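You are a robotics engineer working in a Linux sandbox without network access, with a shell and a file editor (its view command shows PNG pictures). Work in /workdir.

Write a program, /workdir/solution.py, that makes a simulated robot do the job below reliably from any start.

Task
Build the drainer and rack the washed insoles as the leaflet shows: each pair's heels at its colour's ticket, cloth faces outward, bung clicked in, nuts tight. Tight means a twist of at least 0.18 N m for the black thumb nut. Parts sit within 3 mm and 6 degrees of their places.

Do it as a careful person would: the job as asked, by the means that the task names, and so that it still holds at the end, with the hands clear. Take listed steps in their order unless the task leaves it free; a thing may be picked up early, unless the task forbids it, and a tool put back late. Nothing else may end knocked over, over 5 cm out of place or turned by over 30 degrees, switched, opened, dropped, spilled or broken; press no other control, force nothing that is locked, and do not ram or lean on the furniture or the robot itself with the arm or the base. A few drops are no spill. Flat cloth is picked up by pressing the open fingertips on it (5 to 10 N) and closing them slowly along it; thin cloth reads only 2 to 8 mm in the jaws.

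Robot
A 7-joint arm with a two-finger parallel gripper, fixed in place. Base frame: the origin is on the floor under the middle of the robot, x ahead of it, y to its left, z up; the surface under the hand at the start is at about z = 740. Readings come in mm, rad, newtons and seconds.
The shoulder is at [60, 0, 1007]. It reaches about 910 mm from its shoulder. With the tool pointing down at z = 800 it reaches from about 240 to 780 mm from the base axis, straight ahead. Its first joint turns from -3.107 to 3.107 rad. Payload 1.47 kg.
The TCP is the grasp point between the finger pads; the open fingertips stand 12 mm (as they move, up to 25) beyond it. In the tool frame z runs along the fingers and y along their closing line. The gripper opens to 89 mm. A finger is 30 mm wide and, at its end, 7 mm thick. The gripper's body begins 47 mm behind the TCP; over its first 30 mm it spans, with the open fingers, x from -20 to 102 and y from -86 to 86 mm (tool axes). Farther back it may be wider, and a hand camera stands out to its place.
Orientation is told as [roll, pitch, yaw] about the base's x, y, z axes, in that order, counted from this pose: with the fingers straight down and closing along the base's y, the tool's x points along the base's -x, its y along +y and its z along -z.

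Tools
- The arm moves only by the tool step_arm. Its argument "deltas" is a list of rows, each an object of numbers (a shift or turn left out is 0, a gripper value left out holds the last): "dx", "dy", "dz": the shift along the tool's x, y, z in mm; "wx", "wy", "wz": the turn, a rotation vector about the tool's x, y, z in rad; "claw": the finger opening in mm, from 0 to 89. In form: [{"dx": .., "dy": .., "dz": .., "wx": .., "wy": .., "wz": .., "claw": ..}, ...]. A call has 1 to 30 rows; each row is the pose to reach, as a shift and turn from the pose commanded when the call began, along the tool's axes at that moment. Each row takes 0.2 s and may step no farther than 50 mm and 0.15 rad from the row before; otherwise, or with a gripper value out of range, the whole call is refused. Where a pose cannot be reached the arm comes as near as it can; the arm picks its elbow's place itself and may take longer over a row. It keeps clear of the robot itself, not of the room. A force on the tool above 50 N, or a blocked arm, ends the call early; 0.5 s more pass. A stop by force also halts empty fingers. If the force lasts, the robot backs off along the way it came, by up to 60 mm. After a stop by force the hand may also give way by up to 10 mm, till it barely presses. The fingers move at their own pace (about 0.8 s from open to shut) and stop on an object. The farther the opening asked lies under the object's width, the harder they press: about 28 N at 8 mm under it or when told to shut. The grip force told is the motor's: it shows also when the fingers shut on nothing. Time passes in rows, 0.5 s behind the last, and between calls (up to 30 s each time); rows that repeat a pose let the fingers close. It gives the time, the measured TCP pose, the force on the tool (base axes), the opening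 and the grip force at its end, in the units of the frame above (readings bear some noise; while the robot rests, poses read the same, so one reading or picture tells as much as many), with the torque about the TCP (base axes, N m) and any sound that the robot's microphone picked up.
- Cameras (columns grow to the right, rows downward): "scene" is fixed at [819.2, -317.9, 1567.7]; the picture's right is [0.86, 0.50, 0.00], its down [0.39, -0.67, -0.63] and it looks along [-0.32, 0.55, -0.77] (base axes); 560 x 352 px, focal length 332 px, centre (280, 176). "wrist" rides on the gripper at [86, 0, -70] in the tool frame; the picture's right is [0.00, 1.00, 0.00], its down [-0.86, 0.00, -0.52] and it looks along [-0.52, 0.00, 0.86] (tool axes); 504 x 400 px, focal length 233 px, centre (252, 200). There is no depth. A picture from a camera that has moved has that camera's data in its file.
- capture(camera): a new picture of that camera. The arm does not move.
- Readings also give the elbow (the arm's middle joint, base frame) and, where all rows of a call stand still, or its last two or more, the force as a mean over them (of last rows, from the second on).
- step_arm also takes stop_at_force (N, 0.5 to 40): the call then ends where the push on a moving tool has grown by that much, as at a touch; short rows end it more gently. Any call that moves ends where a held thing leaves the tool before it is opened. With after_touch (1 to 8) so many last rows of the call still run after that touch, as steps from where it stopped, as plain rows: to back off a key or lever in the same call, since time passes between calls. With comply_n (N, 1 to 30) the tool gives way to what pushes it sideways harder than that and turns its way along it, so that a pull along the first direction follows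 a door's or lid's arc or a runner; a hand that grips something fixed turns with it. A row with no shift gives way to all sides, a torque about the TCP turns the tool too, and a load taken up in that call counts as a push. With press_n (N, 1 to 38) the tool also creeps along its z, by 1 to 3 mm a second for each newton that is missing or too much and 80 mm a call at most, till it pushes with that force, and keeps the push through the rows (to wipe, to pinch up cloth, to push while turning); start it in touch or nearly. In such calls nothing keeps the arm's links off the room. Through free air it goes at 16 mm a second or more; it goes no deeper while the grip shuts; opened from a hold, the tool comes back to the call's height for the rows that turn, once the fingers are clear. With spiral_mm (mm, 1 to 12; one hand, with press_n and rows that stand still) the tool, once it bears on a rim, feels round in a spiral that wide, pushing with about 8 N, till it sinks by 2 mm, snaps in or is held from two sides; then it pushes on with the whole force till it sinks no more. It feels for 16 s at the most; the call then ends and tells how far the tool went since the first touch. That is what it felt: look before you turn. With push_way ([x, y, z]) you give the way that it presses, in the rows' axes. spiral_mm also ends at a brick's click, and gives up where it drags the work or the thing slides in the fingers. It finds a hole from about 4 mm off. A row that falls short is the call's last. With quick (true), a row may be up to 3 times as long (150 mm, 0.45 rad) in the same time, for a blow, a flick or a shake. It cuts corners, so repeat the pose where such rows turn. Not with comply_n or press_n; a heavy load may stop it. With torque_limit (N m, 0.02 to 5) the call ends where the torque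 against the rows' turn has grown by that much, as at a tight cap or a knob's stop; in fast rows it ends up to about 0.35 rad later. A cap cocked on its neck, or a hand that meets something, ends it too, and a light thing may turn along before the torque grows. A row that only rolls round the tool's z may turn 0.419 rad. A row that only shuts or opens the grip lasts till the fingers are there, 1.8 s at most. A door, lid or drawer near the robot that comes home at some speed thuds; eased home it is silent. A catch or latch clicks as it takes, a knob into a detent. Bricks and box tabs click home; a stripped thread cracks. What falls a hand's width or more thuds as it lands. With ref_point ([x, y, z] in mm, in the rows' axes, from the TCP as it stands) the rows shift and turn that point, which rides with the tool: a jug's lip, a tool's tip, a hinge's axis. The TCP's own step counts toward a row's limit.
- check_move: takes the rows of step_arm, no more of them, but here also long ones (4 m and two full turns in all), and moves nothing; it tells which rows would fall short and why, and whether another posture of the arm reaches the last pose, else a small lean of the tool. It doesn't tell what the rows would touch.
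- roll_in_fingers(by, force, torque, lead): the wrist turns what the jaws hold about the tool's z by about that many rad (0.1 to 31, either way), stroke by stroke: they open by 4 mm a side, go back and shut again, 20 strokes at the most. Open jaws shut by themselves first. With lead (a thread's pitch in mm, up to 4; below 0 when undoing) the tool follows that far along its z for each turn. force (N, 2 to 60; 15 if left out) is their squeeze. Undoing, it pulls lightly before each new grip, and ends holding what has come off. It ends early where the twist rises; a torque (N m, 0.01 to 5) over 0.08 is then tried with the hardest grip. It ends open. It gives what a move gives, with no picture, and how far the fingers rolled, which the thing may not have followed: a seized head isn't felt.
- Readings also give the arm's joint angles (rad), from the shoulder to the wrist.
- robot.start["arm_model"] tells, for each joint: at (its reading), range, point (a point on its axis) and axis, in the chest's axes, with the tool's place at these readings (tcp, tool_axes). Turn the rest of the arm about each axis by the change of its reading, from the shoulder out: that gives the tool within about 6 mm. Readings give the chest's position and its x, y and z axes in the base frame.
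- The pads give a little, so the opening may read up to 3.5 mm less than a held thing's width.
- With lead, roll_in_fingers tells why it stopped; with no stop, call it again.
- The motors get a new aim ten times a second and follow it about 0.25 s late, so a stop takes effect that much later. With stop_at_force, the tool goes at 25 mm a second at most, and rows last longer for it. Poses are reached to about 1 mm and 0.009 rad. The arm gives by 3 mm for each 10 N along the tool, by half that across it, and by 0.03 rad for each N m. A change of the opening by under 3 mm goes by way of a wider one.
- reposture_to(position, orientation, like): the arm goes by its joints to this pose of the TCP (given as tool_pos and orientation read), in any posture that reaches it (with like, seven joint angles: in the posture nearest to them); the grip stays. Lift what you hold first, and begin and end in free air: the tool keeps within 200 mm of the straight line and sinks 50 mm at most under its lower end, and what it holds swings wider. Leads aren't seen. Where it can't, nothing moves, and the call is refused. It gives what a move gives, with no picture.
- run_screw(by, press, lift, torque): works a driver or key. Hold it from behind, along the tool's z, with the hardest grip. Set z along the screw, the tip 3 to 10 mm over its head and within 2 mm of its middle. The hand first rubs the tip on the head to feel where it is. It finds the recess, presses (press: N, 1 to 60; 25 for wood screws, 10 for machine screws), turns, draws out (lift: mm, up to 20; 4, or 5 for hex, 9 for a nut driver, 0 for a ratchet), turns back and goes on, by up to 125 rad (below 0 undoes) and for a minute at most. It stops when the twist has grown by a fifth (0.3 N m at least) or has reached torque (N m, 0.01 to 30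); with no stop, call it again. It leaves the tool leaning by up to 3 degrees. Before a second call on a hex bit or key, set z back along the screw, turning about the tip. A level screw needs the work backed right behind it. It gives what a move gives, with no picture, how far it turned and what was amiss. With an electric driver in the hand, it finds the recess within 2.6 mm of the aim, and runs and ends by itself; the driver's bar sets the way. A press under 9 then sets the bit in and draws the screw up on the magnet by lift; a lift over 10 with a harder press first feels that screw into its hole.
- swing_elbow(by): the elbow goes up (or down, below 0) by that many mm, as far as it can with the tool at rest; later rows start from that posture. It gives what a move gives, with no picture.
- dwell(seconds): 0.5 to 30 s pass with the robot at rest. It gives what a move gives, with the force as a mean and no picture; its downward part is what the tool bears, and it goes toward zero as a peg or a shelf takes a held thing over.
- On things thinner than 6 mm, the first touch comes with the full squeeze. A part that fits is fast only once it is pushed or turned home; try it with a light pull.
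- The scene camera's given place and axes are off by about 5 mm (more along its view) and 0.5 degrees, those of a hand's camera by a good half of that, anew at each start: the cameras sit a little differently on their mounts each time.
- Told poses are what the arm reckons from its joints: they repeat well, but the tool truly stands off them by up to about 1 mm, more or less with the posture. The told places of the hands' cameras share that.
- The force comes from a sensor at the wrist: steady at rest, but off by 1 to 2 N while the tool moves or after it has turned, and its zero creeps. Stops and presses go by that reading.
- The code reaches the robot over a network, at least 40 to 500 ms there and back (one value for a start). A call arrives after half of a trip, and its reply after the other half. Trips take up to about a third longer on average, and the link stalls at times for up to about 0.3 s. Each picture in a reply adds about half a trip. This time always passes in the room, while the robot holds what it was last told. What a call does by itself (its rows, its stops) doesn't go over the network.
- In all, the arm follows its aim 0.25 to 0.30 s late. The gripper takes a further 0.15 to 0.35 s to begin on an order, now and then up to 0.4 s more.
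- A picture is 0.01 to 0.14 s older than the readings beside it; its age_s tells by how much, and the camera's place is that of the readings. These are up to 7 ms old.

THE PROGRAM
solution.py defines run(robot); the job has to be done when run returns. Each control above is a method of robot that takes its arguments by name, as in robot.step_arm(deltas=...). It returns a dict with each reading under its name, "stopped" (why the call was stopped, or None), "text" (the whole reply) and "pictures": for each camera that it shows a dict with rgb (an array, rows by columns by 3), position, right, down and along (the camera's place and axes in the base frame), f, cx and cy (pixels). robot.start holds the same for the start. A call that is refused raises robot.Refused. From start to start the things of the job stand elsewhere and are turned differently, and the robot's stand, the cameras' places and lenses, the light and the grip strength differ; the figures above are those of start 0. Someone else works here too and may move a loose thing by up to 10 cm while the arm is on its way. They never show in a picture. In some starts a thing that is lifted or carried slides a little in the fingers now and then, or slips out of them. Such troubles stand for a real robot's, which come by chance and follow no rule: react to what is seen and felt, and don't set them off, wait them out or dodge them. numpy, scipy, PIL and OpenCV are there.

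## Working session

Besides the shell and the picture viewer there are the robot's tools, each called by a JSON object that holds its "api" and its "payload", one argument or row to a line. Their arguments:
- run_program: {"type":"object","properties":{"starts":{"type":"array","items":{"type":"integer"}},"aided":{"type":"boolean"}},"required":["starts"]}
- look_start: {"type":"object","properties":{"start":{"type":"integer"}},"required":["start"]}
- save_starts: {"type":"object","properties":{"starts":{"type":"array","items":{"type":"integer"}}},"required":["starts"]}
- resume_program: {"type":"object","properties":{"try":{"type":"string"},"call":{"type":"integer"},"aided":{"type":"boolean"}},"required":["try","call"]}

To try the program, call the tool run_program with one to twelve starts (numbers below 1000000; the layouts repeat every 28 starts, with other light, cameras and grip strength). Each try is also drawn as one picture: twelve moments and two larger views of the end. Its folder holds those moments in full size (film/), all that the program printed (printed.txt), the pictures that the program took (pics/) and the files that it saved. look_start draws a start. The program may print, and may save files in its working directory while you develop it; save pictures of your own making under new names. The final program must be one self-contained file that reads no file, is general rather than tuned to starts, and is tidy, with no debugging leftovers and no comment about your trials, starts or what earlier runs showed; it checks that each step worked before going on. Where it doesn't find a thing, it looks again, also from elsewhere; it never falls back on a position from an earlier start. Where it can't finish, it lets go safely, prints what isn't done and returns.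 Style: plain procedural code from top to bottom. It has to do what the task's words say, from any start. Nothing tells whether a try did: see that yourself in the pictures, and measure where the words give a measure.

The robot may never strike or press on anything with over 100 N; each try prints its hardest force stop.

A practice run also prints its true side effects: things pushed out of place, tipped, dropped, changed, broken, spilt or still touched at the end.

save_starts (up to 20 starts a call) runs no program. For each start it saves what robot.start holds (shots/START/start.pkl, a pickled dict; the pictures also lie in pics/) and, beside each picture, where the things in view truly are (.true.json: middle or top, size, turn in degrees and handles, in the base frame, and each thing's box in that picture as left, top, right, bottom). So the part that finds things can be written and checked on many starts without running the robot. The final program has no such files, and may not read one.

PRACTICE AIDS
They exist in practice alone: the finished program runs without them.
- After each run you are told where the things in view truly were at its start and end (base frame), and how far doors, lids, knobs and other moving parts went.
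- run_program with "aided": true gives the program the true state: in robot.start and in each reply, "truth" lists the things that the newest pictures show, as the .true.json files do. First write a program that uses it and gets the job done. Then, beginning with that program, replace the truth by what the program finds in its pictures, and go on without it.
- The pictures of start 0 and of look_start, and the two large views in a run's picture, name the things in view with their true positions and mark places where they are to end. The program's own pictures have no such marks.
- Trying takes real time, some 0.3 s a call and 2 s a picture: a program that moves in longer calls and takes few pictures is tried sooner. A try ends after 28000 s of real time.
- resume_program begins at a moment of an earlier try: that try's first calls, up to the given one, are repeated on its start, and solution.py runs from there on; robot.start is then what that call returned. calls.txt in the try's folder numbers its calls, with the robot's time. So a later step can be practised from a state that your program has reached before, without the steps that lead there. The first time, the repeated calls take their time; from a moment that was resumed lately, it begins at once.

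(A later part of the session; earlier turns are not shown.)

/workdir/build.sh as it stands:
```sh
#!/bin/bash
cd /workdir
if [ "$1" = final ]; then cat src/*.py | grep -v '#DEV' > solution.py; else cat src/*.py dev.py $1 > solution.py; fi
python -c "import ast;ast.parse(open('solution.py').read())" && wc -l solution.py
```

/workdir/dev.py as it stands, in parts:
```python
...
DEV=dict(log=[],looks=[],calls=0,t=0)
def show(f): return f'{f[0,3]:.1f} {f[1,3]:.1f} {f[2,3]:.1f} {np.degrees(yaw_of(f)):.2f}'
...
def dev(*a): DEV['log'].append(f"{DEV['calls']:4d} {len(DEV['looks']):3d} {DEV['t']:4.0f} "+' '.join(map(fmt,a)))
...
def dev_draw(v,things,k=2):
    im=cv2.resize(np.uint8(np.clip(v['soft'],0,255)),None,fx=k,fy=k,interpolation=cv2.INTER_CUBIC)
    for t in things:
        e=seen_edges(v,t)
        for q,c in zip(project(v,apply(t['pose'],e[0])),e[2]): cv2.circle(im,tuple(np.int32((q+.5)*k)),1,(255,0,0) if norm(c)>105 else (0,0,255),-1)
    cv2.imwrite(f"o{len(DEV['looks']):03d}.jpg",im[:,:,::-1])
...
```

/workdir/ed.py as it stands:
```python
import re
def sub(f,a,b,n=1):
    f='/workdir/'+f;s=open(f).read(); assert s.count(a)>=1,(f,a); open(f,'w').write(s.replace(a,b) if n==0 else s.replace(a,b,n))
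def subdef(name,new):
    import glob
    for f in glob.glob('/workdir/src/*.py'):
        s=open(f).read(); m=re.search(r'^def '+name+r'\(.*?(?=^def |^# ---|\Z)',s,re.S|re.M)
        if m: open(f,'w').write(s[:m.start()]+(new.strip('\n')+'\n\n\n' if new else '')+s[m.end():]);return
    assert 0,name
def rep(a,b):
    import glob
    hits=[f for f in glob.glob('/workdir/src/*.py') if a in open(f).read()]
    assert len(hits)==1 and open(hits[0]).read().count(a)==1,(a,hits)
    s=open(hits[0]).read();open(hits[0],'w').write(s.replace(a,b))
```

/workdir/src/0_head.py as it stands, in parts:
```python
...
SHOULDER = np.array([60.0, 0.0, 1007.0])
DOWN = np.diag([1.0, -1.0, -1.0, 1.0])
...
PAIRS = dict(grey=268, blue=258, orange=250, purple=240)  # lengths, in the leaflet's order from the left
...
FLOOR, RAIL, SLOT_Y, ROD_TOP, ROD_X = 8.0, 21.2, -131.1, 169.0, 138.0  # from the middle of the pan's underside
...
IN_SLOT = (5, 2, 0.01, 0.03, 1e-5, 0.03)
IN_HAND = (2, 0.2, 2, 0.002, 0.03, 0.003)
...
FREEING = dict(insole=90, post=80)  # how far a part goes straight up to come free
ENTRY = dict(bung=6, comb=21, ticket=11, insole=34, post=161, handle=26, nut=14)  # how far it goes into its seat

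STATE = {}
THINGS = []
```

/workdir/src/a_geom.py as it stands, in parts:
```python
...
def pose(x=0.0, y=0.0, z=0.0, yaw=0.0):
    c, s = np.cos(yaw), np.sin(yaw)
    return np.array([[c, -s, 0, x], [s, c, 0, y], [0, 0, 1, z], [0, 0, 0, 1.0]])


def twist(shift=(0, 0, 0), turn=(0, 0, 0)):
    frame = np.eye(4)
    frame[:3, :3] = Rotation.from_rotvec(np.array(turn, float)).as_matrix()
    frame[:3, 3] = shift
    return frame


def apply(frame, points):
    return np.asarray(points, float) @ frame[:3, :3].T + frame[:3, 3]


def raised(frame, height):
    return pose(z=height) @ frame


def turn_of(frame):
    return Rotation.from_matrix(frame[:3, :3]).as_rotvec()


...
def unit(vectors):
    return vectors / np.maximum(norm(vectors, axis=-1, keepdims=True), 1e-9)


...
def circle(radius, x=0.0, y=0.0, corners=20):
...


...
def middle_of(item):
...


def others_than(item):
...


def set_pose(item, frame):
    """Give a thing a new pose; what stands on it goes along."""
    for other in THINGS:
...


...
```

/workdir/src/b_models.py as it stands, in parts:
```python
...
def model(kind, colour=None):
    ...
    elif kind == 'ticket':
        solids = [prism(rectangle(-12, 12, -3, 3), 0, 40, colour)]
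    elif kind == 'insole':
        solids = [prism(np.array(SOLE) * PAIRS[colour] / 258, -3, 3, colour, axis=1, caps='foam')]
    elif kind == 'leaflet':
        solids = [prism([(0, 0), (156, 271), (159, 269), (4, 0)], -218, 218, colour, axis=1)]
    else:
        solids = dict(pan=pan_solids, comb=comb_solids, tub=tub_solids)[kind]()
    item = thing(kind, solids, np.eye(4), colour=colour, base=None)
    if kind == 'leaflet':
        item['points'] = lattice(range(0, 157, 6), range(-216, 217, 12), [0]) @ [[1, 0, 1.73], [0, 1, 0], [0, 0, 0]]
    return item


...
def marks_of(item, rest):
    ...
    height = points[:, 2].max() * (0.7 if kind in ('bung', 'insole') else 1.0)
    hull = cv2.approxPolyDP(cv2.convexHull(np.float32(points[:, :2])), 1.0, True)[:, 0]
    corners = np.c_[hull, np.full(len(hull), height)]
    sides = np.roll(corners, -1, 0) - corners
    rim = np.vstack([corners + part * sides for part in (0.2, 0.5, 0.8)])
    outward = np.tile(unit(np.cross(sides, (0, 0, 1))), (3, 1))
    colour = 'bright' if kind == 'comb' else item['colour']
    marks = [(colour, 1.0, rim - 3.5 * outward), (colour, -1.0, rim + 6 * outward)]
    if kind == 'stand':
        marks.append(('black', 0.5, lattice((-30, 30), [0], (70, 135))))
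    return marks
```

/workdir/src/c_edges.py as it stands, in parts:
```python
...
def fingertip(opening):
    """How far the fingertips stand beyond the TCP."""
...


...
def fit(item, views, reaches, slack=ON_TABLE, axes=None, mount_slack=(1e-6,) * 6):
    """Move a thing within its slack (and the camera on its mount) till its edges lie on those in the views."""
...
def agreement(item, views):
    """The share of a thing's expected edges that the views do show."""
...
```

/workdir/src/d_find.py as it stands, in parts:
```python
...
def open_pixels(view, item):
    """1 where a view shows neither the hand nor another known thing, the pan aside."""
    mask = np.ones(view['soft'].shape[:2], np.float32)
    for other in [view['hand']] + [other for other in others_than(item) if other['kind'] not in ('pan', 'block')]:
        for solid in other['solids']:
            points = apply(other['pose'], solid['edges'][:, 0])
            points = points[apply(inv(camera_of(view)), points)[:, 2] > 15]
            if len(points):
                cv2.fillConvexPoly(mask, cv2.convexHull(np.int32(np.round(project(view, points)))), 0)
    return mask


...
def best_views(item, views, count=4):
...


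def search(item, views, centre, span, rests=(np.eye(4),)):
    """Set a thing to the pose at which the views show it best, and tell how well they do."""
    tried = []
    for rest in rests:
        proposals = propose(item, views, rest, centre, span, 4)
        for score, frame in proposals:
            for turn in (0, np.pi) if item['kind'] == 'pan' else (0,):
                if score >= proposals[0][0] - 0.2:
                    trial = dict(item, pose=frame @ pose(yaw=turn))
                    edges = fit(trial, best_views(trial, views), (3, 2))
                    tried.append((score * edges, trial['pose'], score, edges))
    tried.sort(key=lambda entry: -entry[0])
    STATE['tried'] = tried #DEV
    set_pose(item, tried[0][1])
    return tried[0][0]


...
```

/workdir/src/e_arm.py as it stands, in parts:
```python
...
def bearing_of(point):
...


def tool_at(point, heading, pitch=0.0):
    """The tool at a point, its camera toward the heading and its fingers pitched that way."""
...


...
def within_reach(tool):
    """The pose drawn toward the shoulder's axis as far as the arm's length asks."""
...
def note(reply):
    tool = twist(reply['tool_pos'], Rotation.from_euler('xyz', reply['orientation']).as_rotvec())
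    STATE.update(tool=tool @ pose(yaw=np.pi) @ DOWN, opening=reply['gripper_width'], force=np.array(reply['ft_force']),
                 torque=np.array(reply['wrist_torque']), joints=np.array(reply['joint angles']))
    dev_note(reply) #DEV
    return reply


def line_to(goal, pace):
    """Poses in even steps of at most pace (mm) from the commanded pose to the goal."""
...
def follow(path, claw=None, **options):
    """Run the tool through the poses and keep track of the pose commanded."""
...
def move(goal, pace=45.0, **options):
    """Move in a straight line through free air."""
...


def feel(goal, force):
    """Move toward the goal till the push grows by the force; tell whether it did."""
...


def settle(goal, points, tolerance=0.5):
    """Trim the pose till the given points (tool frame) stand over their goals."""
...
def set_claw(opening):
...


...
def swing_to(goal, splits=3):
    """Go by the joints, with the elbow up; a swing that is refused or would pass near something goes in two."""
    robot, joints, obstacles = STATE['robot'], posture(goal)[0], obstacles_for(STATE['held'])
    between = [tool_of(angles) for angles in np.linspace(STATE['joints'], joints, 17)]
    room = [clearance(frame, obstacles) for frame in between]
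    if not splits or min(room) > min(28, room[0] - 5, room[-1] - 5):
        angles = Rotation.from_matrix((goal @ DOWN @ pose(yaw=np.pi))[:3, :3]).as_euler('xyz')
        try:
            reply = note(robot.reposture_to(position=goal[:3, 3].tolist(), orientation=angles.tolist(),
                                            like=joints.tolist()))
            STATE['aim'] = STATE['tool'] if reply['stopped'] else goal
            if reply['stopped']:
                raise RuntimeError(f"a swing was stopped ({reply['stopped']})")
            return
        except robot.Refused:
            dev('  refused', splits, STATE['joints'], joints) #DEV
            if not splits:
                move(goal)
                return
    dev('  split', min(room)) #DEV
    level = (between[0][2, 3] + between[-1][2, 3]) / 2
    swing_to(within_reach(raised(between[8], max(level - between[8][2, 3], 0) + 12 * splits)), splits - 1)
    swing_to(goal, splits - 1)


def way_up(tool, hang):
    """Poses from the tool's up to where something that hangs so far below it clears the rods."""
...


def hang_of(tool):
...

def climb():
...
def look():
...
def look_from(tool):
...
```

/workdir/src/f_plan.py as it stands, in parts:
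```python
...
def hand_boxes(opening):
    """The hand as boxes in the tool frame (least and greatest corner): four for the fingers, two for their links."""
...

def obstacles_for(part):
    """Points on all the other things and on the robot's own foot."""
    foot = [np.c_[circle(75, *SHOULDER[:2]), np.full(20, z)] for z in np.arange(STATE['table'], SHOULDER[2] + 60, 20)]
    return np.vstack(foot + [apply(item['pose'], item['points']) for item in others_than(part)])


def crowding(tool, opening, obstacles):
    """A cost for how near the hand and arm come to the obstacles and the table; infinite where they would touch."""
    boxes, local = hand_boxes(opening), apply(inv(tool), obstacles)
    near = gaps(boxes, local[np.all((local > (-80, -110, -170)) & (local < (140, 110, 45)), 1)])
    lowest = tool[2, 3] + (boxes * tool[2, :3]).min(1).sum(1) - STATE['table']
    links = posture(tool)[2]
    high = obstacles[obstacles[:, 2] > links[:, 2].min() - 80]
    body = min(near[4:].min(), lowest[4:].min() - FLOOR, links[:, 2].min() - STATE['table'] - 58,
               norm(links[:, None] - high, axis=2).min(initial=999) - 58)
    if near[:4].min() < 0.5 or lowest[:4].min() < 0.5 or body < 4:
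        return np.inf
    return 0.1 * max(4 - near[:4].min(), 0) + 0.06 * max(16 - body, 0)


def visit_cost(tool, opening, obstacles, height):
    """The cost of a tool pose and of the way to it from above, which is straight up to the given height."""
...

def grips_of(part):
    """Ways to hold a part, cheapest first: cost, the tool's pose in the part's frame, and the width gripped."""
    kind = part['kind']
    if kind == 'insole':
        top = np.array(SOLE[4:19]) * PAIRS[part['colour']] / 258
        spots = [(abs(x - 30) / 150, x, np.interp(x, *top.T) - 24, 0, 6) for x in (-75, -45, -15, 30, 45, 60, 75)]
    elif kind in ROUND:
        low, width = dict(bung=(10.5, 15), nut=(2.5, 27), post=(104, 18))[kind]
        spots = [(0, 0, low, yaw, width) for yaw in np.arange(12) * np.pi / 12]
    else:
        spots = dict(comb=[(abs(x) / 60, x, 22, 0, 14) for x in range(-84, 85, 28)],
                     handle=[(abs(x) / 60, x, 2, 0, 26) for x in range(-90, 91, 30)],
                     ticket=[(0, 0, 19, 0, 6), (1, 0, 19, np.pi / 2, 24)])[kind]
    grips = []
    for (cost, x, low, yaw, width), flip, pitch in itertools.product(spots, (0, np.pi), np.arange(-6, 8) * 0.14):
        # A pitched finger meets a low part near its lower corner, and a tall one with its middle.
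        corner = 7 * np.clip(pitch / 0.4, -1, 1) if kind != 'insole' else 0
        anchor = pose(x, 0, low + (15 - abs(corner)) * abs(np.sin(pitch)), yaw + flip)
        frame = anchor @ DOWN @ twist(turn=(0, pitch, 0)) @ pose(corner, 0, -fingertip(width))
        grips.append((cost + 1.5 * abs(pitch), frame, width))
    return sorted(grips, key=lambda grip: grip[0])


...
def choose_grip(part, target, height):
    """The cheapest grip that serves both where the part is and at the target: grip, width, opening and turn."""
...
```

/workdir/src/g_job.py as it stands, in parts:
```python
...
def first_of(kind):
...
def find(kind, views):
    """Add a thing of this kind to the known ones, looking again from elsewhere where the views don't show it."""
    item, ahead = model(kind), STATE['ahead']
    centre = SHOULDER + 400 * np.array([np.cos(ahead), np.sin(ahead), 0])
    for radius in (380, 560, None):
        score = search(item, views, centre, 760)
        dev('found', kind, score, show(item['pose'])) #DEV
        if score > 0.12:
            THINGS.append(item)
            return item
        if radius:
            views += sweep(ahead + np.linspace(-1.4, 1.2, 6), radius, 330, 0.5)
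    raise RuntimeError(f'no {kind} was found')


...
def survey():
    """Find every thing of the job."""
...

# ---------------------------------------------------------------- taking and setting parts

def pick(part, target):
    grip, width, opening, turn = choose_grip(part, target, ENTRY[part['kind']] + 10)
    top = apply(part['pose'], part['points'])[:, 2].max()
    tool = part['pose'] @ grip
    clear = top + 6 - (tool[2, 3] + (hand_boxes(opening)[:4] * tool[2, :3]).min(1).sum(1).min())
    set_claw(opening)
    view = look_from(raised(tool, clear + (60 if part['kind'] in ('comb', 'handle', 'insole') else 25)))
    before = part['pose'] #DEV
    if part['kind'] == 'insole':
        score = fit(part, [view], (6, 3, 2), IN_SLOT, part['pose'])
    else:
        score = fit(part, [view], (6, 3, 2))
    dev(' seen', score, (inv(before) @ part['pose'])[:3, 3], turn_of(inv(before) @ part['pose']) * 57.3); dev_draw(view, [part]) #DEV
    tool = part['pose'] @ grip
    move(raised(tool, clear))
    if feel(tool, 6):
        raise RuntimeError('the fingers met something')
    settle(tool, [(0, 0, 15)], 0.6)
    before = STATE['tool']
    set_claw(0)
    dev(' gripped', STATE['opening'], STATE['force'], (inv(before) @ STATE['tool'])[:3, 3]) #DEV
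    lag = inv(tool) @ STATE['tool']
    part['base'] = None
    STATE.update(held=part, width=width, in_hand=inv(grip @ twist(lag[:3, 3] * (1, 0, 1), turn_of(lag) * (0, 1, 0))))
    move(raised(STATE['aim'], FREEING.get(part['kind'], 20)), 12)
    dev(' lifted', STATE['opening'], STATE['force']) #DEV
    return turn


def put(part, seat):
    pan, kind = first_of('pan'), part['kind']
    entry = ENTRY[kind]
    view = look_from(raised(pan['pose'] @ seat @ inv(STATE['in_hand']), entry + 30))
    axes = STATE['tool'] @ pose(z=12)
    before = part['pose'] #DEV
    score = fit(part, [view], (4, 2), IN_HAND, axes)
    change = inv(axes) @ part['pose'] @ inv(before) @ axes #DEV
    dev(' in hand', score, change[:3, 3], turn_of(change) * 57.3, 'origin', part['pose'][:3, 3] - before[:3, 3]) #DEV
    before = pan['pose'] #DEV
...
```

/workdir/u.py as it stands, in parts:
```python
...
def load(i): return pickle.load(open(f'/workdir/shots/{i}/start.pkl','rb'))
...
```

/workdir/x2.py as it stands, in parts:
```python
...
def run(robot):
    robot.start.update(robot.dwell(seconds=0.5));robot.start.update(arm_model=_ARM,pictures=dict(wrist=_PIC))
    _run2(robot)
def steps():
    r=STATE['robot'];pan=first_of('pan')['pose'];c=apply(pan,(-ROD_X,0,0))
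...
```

```bash
cd /workdir && python - <<'E'
from ed import *
s=open('src/g_job.py').read()
i=s.index('# ---------------------------------------------------------------- taking and setting parts')
open('src/g_job.py','w').write(s[:i])
open('src/h_track.py','w').write('''# ---------------------------------------------------------------- keeping track of things

def overview(point):
    """A view from above of what lies round a point."""
    outward = (point - SHOULDER) * (1, 1, 0)
    pitch = np.clip((norm(outward) - 340) / 300, 0, 0.55)
    place = (*(point - 130 * pitch * unit(outward))[:2], STATE['table'] + 245)
    tool = tool_at(place, bearing_of(point), pitch)
    return look_from(way_up(tool, hang_of(tool))[-1])


def confirm(item, views):
    """Refine the pose of a thing if the views show it there, and tell how well they do."""
    before = item['pose']
    score = fit(item, views, (6, 3, 2), *((IN_SLOT, before) if item['kind'] == 'insole' else ()))
    if score < SEEN:
        set_pose(item, before)
    return score


def recheck(item, views):
    """Tell whether the views show a free-standing thing, and follow it if it has been moved."""
    stayed = confirm(item, views)
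    if stayed > 0.45 and item['kind'] not in ('comb', 'handle', 'strip'):
        return True
    before = item['pose']
    if search(item, views, middle_of(item), 130) > 0.15 and agreement(item, views) > max(stayed + 0.08, SEEN):
        if item['kind'] != 'leaflet' and before[:3, 0] @ item['pose'][:3, 0] < 0:
            set_pose(item, item['pose'] @ pose(yaw=np.pi))
        dev(' MOVED', item['kind'], stayed, STATE['tried'][0][2:], show(before), show(item['pose'])) #DEV
        return True
    set_pose(item, before)
    if stayed < 0.45: dev(' weak', item['kind'], stayed) #DEV
    return stayed > SEEN


def locate(part):
    """Look whether a part, and what stands near it, is still in its place; find it again if not."""
    holder, centre = part['base'] or part, middle_of(part)
    views = [overview(centre)]
    for item in others_than(holder):
        near = norm((apply(item['pose'], item['points']) - centre)[:, :2], axis=1).min()
        if item['base'] is None and item is not STATE['held'] and near < 200:
            recheck(item, views)
    for side in (-1, 1, 0):
        if recheck(holder, views):
            return
        views.append(overview(apply(pose(*centre, bearing_of(centre)), (-100 * (side == 0), 120 * side, 0))))
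    raise RuntimeError(f"the {holder['kind']} was not found again")


''')
open('src/i_work.py','w').write('''# ---------------------------------------------------------------- taking and setting parts

def reach_for(part, grip, opening):
    """Bring the open fingers round a part, after a last close look at it."""
    top = apply(part['pose'], part['points'])[:, 2].max()
    clear = top + 6 - lowest_of(part['pose'] @ grip, opening).min()
    set_claw(opening)
    view = look_from(raised(part['pose'] @ grip, clear + (60 if part['kind'] in HALF_SPAN else 25)))
    before = part['pose'] #DEV
    score = confirm(part, [view])
    dev(' seen', score, (inv(before) @ part['pose'])[:2, 3]); dev_draw(view, [part]) #DEV
    if score < SEEN:
        raise RuntimeError('it is not where it was')
    tool = part['pose'] @ grip
    move(raised(tool, clear))
    if feel(tool, 6) and STATE['tool'][2, 3] > tool[2, 3] + 2:
        raise RuntimeError('the fingers met something')
    settle(tool, [(0, 0, 15)], 0.6)


def see_in_hand(part, view):
    """How well a view shows the held part, and its pose in the tool's frame as seen."""
    score = fit(part, [view], (12, 6, 3, 2), IN_HAND, STATE['tool'] @ pose(z=12))
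    return score, inv(STATE['tool']) @ part['pose']


def take(part, target):
    """Pick a part up so that it can be set at the target; gives the turn with which it is to be set."""
    plan = choose_grip(part, target, ENTRY[part['kind']] + 10)
    if plan is None:
        raise RuntimeError('there is no way to grip it')
    grip, width, opening, turn = plan
    reach_for(part, grip, opening)
    set_claw(0)
    dev(' gripped', STATE['opening']) #DEV
    if not 0.7 * width < STATE['opening'] < width + 2.5:
        set_claw(opening)
        raise RuntimeError('the fingers did not get hold of it')
    lag = inv(part['pose'] @ grip) @ STATE['tool']
    part.update(base=None, home=part['pose'])
    STATE.update(held=part, width=width, in_hand=inv(grip @ twist(lag[:3, 3] * (1, 0, 1), turn_of(lag) * (0, 1, 0))))
    STATE['first_seen'] = see_in_hand(part, look())
    move(raised(STATE['aim'], FREEING.get(part['kind'], 20)), 12)
    return turn


def check_hold(part, view):
    """Allow for how far the part has slid in the fingers since they took it."""
    score, seen = see_in_hand(part, view)
    slid = seen @ inv(STATE['first_seen'][1])
    dev(' in hand', STATE['first_seen'][0], score, apply(slid, (0, 0, 12))[::2] - (0, 12), turn_of(slid)[1] * 57.3) #DEV
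    feet = apply(STATE['in_hand'], feet_of(part))
    if score > SEEN and norm(apply(slid, feet) - feet, axis=1).max() > (5 if part['kind'] == 'insole' else 2):
        dev(' SLID') #DEV
        STATE.update(in_hand=slid @ STATE['in_hand'], first_seen=(score, seen))


def feet_of(part):
    return lattice((-1, 1), [0], [0]) * HALF_SPAN.get(part['kind'], 0)


def height_over(target):
    return (STATE['tool'] @ STATE['in_hand'])[2, 3] - target[2, 3]


def press(force, spiral):
    return follow([STATE['aim']] * 5, press_n=force, spiral_mm=spiral, push_way=(-STATE['aim'][2, :3]).tolist())


def release(part, frame, base):
    part.update(pose=frame, base=base)
    STATE['held'] = None
    set_claw(STATE['width'] + 10)
    move(within_reach(raised(STATE['aim'], 36)), 13)


def put(part, seat, spiral):
    """Feel the held part into its seat in the pan and let it go there."""
    pan, kind, entry = first_of('pan'), part['kind'], ENTRY[part['kind']]
    view = look_from(raised(pan['pose'] @ seat @ inv(STATE['in_hand']), entry + 30))
    check_hold(part, view)
    score = confirm(pan, [view])
    dev(' pan', score, show(pan['pose'])); dev_draw(view, [part, pan]) #DEV
    if score < SEEN:
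        locate(pan)
        raise RuntimeError('the pan is not where it was')
    target = pan['pose'] @ seat
    above = raised(target @ inv(STATE['in_hand']), entry + 4)
    move(raised(above, 8))
    if not feel(above, 4):
        settle(above, apply(STATE['in_hand'], feet_of(part)), 0.8 if kind in HALF_SPAN else 0.5)
        feel(raised(STATE['aim'], -entry - 12), 4)
    dev(' felt', height_over(target)) #DEV
    clicked = kind == 'bung' and 'snap' in press(30, spiral)['text']
    if height_over(target) > 3.5 and kind != 'bung':
        press(5, spiral)
        feel(raised(STATE['aim'], -max(height_over(target), 0) - 6), 4)
        dev(' spiral', height_over(target)) #DEV
    if not clicked and (kind == 'bung' or height_over(target) > 3.5):
        move(raised(STATE['aim'], entry + 10 - min(height_over(target), entry)), 8)
        raise RuntimeError('it did not go home')
    release(part, target, pan)


def is_seated(part, seat):
    """Look whether a part sits in its place."""
    pan = first_of('pan')
    view = overview(middle_of(part))
    confirm(pan, [view])
    score = confirm(part, [view])
    offset = (inv(pan['pose'] @ seat) @ part['pose'])[:2, 3]
    dev(' placed', score, offset); dev_draw(view, [part, pan]) #DEV
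    seated = score > SEEN and norm(offset) < (2 if part['kind'] == 'insole' else 3)
    if seated:
        part['pose'] = pan['pose'] @ seat
    return seated


def stroke_of(nut):
    """The least pitched grip on a nut that can swing well round its rod, and how far it swings to each side."""
    obstacles, best = obstacles_for(nut), (None, 0.0)
    for pitch in np.arange(7) * 0.14:
        grip, swing = grip_at(0, 2.5, 0, pitch, 7, 27), 0.0
        while swing < 1.3 and all(visit_cost(raised(nut['pose'], -THREAD) @ pose(yaw=side * (swing + 0.2)) @ grip,
                                             37, obstacles, 25) < np.inf for side in (-1, 1)):
            swing += 0.1
        best = max(best, (grip, swing), key=lambda entry: entry[1])
        if swing > 0.85:
            break
    if best[1] < 0.3:
        raise RuntimeError('the hand cannot turn round the rod')
    return best


def tighten(nut):
    """Run a nut down its rod stroke by stroke, then turn it in small steps till the wrist feels it tight."""
    nut['pose'] = pose(*nut['pose'][:3, 3], bearing_of(nut['pose'][:3, 3]))
    grip, swing = stroke_of(nut)
    dev(' stroke', np.arcsin(grip[2, 0]), swing) #DEV
    reach_for(nut, grip, 37)
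    trim, snug, peak = pose(*(STATE['aim'] - nut['pose'] @ grip)[:3, 3]), False, 0.0
    while nut['turned'] < 2 * np.pi * (THREAD + 4) and peak < TIGHT:
        angles = np.linspace(swing, -swing, int(2 * swing / (0.04 if snug else 0.14)) + 2)
        drops = np.minimum((nut['turned'] + swing - angles) / (2 * np.pi), THREAD)
        path = [trim @ raised(nut['pose'], -drop) @ pose(yaw=angle) @ grip for angle, drop in zip(angles, drops)]
        move_round(path[0], nut['pose'][:3, 3])
        unloaded = twist_about(nut)
        set_claw(0)
        if abs(STATE['opening'] - 27) > 3:
            set_claw(37)
            raise RuntimeError('the fingers did not get hold of it')
        if snug:
            twists = [] #DEV
            for frame in path[1:]:
                follow([frame])
                peak = max(peak, twist_about(nut) - unloaded)
                twists.append(twist_about(nut) - unloaded) #DEV
                if peak > TIGHT + 0.07:
                    break
            dev(' twists', nut['turned'], np.array(twists)) #DEV
            snug = peak > 0.1
        else:
            snug = bool(follow(path[1:], torque_limit=0.12)['stopped'])
            dev('  settle stroke', nut['turned'], snug, STATE['force'], twist_about(nut) - unloaded) #DEV
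        nut['turned'] += abs(turn_of(STATE['tool'] @ inv(path[0]))[2])
        set_claw(37)
    move(within_reach(raised(STATE['aim'], 30)), 13)
    nut['pose'] = raised(nut['pose'], -THREAD)
    return peak >= TIGHT and nut['turned'] > 2 * np.pi * (THREAD - 3)


def twist_about(nut):
    lever = (STATE['tool'][:3, 3] - nut['pose'][:3, 3]) / 1000
    return (STATE['torque'] + np.cross(lever, STATE['force']))[2]


def move_round(goal, centre):
    """Go to the goal on an arc round the upright through the centre."""
    turn = turn_of(STATE['aim'] @ inv(goal))[2]
    angles = np.linspace(turn, 0, int(abs(turn) / 0.14) + 2)[1:]
    if follow([pose(*centre, angle) @ pose(*-centre) @ goal for angle in angles])['stopped']:
        raise RuntimeError('the turn back was stopped')


def install(part, seat):
    """Bring a part to its seat, trying again after whatever goes wrong; tell whether it is there."""
    pan, turn = first_of('pan'), np.eye(4)
    for attempt in range(7):
        try:
            if STATE['held'] is None and part['base'] is not pan:
                locate(part)
            if STATE['held'] is None:
                turn = take(part, pan['pose'] @ seat)
            put(part, seat @ turn, min(3 + attempt, 6))
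            if is_seated(part, seat):
                return part['kind'] != 'nut' or tighten(part)
            print(f"The {part['colour']} {part['kind']} does not sit right.")
        except RuntimeError as trouble:
            print(f"Trouble with the {part['colour']} {part['kind']}: {trouble}.")
            dev(' TROUBLE', trouble) #DEV
            if 'slipped' in str(trouble): dev_slip(part); return False #DEV
    return False


def steps():
    """The parts with their seats in the pan's frame, in the leaflet's order."""
    def parts(kind, colour=None):
        found = [item for item in THINGS if item['kind'] == kind and colour in (None, item['colour'])]
        return sorted(found, key=lambda item: -item.get('cloth', 0))

    order = [(first_of('bung'), pose(z=9))]
    order += zip(parts('comb'), (pose(0, 60, FLOOR), pose(0, -60, FLOOR)))
    order += [(parts('ticket', colour)[0], pose(x, SLOT_Y, FLOOR + 2)) for colour, x in zip(PAIRS, (-84, -28, 28, 84))]
    for colour, x in zip(PAIRS, (-84, -28, 28, 84)):
        order += zip(parts('insole', colour), [pose(x + side, 15.7, FLOOR + 14, np.pi / 2) for side in (-14, 14)])
    order += zip(parts('post'), (pose(-ROD_X, 0, FLOOR), pose(ROD_X, 0, FLOOR)))
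    order += [(first_of('handle'), pose(z=FLOOR + 135))]
    order += zip(parts('nut'), [pose(x, 0, FLOOR + 147 + THREAD) for x in (-ROD_X, ROD_X)])
    return order


def run(robot):
    THINGS.clear()
    STATE.update(robot=robot, arm=robot.start['arm_model'], table=740.0, gain=np.ones(3), held=None)
    note(robot.start)
    picture, camera = robot.start['pictures']['wrist'], np.eye(4)
    camera[:3] = np.c_[picture['right'], picture['down'], picture['along'], picture['position']]
    STATE.update(aim=STATE['tool'], mount=inv(STATE['tool']) @ twist(camera[:3, 3], turn_of(camera)))
    survey()
    for part, seat in steps():
        dev('STEP', part['colour'], part['kind'], show(part['pose'])) #DEV
        if not install(part, seat):
            print(f"Not done: the {part['colour']} {part['kind']} and all that comes after it.")
            break
    climb()
''')
rep("STATE = {}","""HALF_SPAN = dict(comb=115, handle=ROD_X, insole=60)  # from the middle of a long part to where it is seated
THREAD = 6.8  # mm of thread that a nut runs down, at 1 mm a turn
TIGHT = 0.22  # N m felt at the wrist: the 0.18 asked for and a margin
SEEN = 0.3  # the share of its edges that must show for a thing to count as seen

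STATE = {}""")
rep("nut=14)  # how far it goes into its seat\n\n","nut=7)  # how far it goes into its seat\n")
rep("colour=colour, base=None)","colour=colour, base=None, turned=0.0)")
rep("""    return item


def lattice""","""    if kind == 'stand':
        item['pegs'] = lattice((-33, -27, 27, 33), (-3, 3), range(10, 56, 9))
    return item


def lattice""".replace("""    if kind == 'stand':
        item['pegs'] = lattice((-33, -27, 27, 33), (-3, 3), range(10, 56, 9))
""",""))
subdef('obstacles_for','''
def obstacles_for(part):
    """Points on all the other things, on the pegs of the posts' stand and on the robot's own foot."""
    foot = [np.c_[circle(75, *SHOULDER[:2]), np.full(20, z)] for z in np.arange(STATE['table'], SHOULDER[2] + 60, 20)]
    pegs = [apply(item['pose'], lattice((-33, -27, 27, 33), (-3, 3), range(10, 56, 9)))
            for item in THINGS if item['kind'] == 'stand']
    return np.vstack(foot + pegs + [apply(item['pose'], item['points']) for item in others_than(part)])


def lowest_of(tool, opening):
    """The height of the lowest corner of each of the hand's boxes."""
    return tool[2, 3] + (hand_boxes(opening) * tool[2, :3]).min(1).sum(1)
''')
rep("lowest = tool[2, 3] + (boxes * tool[2, :3]).min(1).sum(1) - STATE['table']","lowest = lowest_of(tool, opening) - STATE['table']")
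rep('''    grips = []
    for (cost, x, low, yaw, width), flip, pitch in itertools.product(spots, (0, np.pi), np.arange(-6, 8) * 0.14):
        # A pitched finger meets a low part near its lower corner, and a tall one with its middle.
        corner = 7 * np.clip(pitch / 0.4, -1, 1) if kind != 'insole' else 0
        anchor = pose(x, 0, low + (15 - abs(corner)) * abs(np.sin(pitch)), yaw + flip)
        frame = anchor @ DOWN @ twist(turn=(0, pitch, 0)) @ pose(corner, 0, -fingertip(width))
        grips.append((cost + 1.5 * abs(pitch), frame, width))
''','''    grips = [(cost + 1.5 * abs(pitch), grip_at(x, low, yaw + flip, pitch, 0 if kind == 'insole' else 7, width), width)
             for cost, x, low, yaw, width in spots for flip in (0, np.pi) for pitch in np.arange(-6, 8) * 0.14]
''')
rep('''def grips_of(part):''','''def grip_at(x, low, heading, pitch, corner, width):
    """The tool with its fingertips down to the given height; pitched, they meet the part toward their lower corner."""
    corner *= np.clip(pitch / 0.4, -1, 1)
    place = (x, 0, low + (15 - abs(corner)) * abs(np.sin(pitch)))
    return tool_at(place, heading, pitch) @ pose(corner, 0, -fingertip(width))


def grips_of(part):''')
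# search moves the thing itself, with what stands on it
rep('''                    trial = dict(item, pose=frame @ pose(yaw=turn))
                    edges = fit(trial, best_views(trial, views), (3, 2))
                    tried.append((score * edges, trial['pose'], score, edges))''','''                    set_pose(item, frame @ pose(yaw=turn))
                    edges = fit(item, best_views(item, views), (3, 2))
                    tried.append((score * edges, item['pose'], score, edges))''')
rep('''    for other in [view['hand']] + [other for other in others_than(item) if other['kind'] not in ('pan', 'block')]:
''','''    known = [other for other in others_than(item) if other['kind'] not in ('pan', 'block') and other['base'] is not item]
    for other in [view['hand']] + known:
''')
rep('''            break
    return reply

''','''            break
    check_grip()
    return reply


def check_grip():
    held = STATE['held']
    if held is not None and STATE['opening'] < 0.6 * STATE['width']:
        held['pose'], STATE['held'] = STATE['tool'] @ STATE['in_hand'], None
        raise RuntimeError('it slipped out of the fingers')

''')
rep('''else goal
            if reply['stopped']:''','''else goal
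            check_grip()
            if reply['stopped']:''')
rep('''seconds=0.5))
''','''seconds=0.5))
    check_grip()
''')
open('dev.py','a').write('''
def dev_slip(part):
    dev(' slip at',show(part['pose']));look();STATE['robot'].capture(camera='scene');set_claw(89);overview(middle_of(part));STATE['robot'].capture(camera='scene')
''')
sub('dev.py',"mean force|joints allow)\\b.*:'","mean force|joints allow)\\b.*:'")
E
grep -n "extra=" dev.py; python - <<'E'
import pickle
s=pickle.load(open('/workdir/shots/0/start.pkl','rb'));print(repr(s['text'][:600]))
E
./build.sh
```

```text
14:    extra=[l for l in r['text'].split('\n') if l and not re.match(r'(t|tool_pos|orientation|ft_force|wrist_torque|gripper_width|grasp_force|joint angles|elbow|chest position|chest axes|mean force|joints allow)\b.*:',l)]
't: 0.0\ntool_pos: [377.8, 376.9, 1089.0]\norientation: [-0.002, 0.0, 0.0]\nft_force: [0.0, 0.0, 0.0]\nwrist_torque: [0.0, 0.0, 0.0]\ngripper_width: 88.7\ngrasp_force: 0.0\njoint angles: [0.866, 0.056, 0.005, 1.627, -0.002, 1.461, -2.271]\nelbow: [103.9, 52.0, 1297.1]\nchest position: [-0.1, -0.2, 1007.0]\nchest axes: [[1.0, 0.0004, 0.0], [-0.0004, 1.0, 0.0], [0.0, 0.0, 1.0]]'
1250 solution.py
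```

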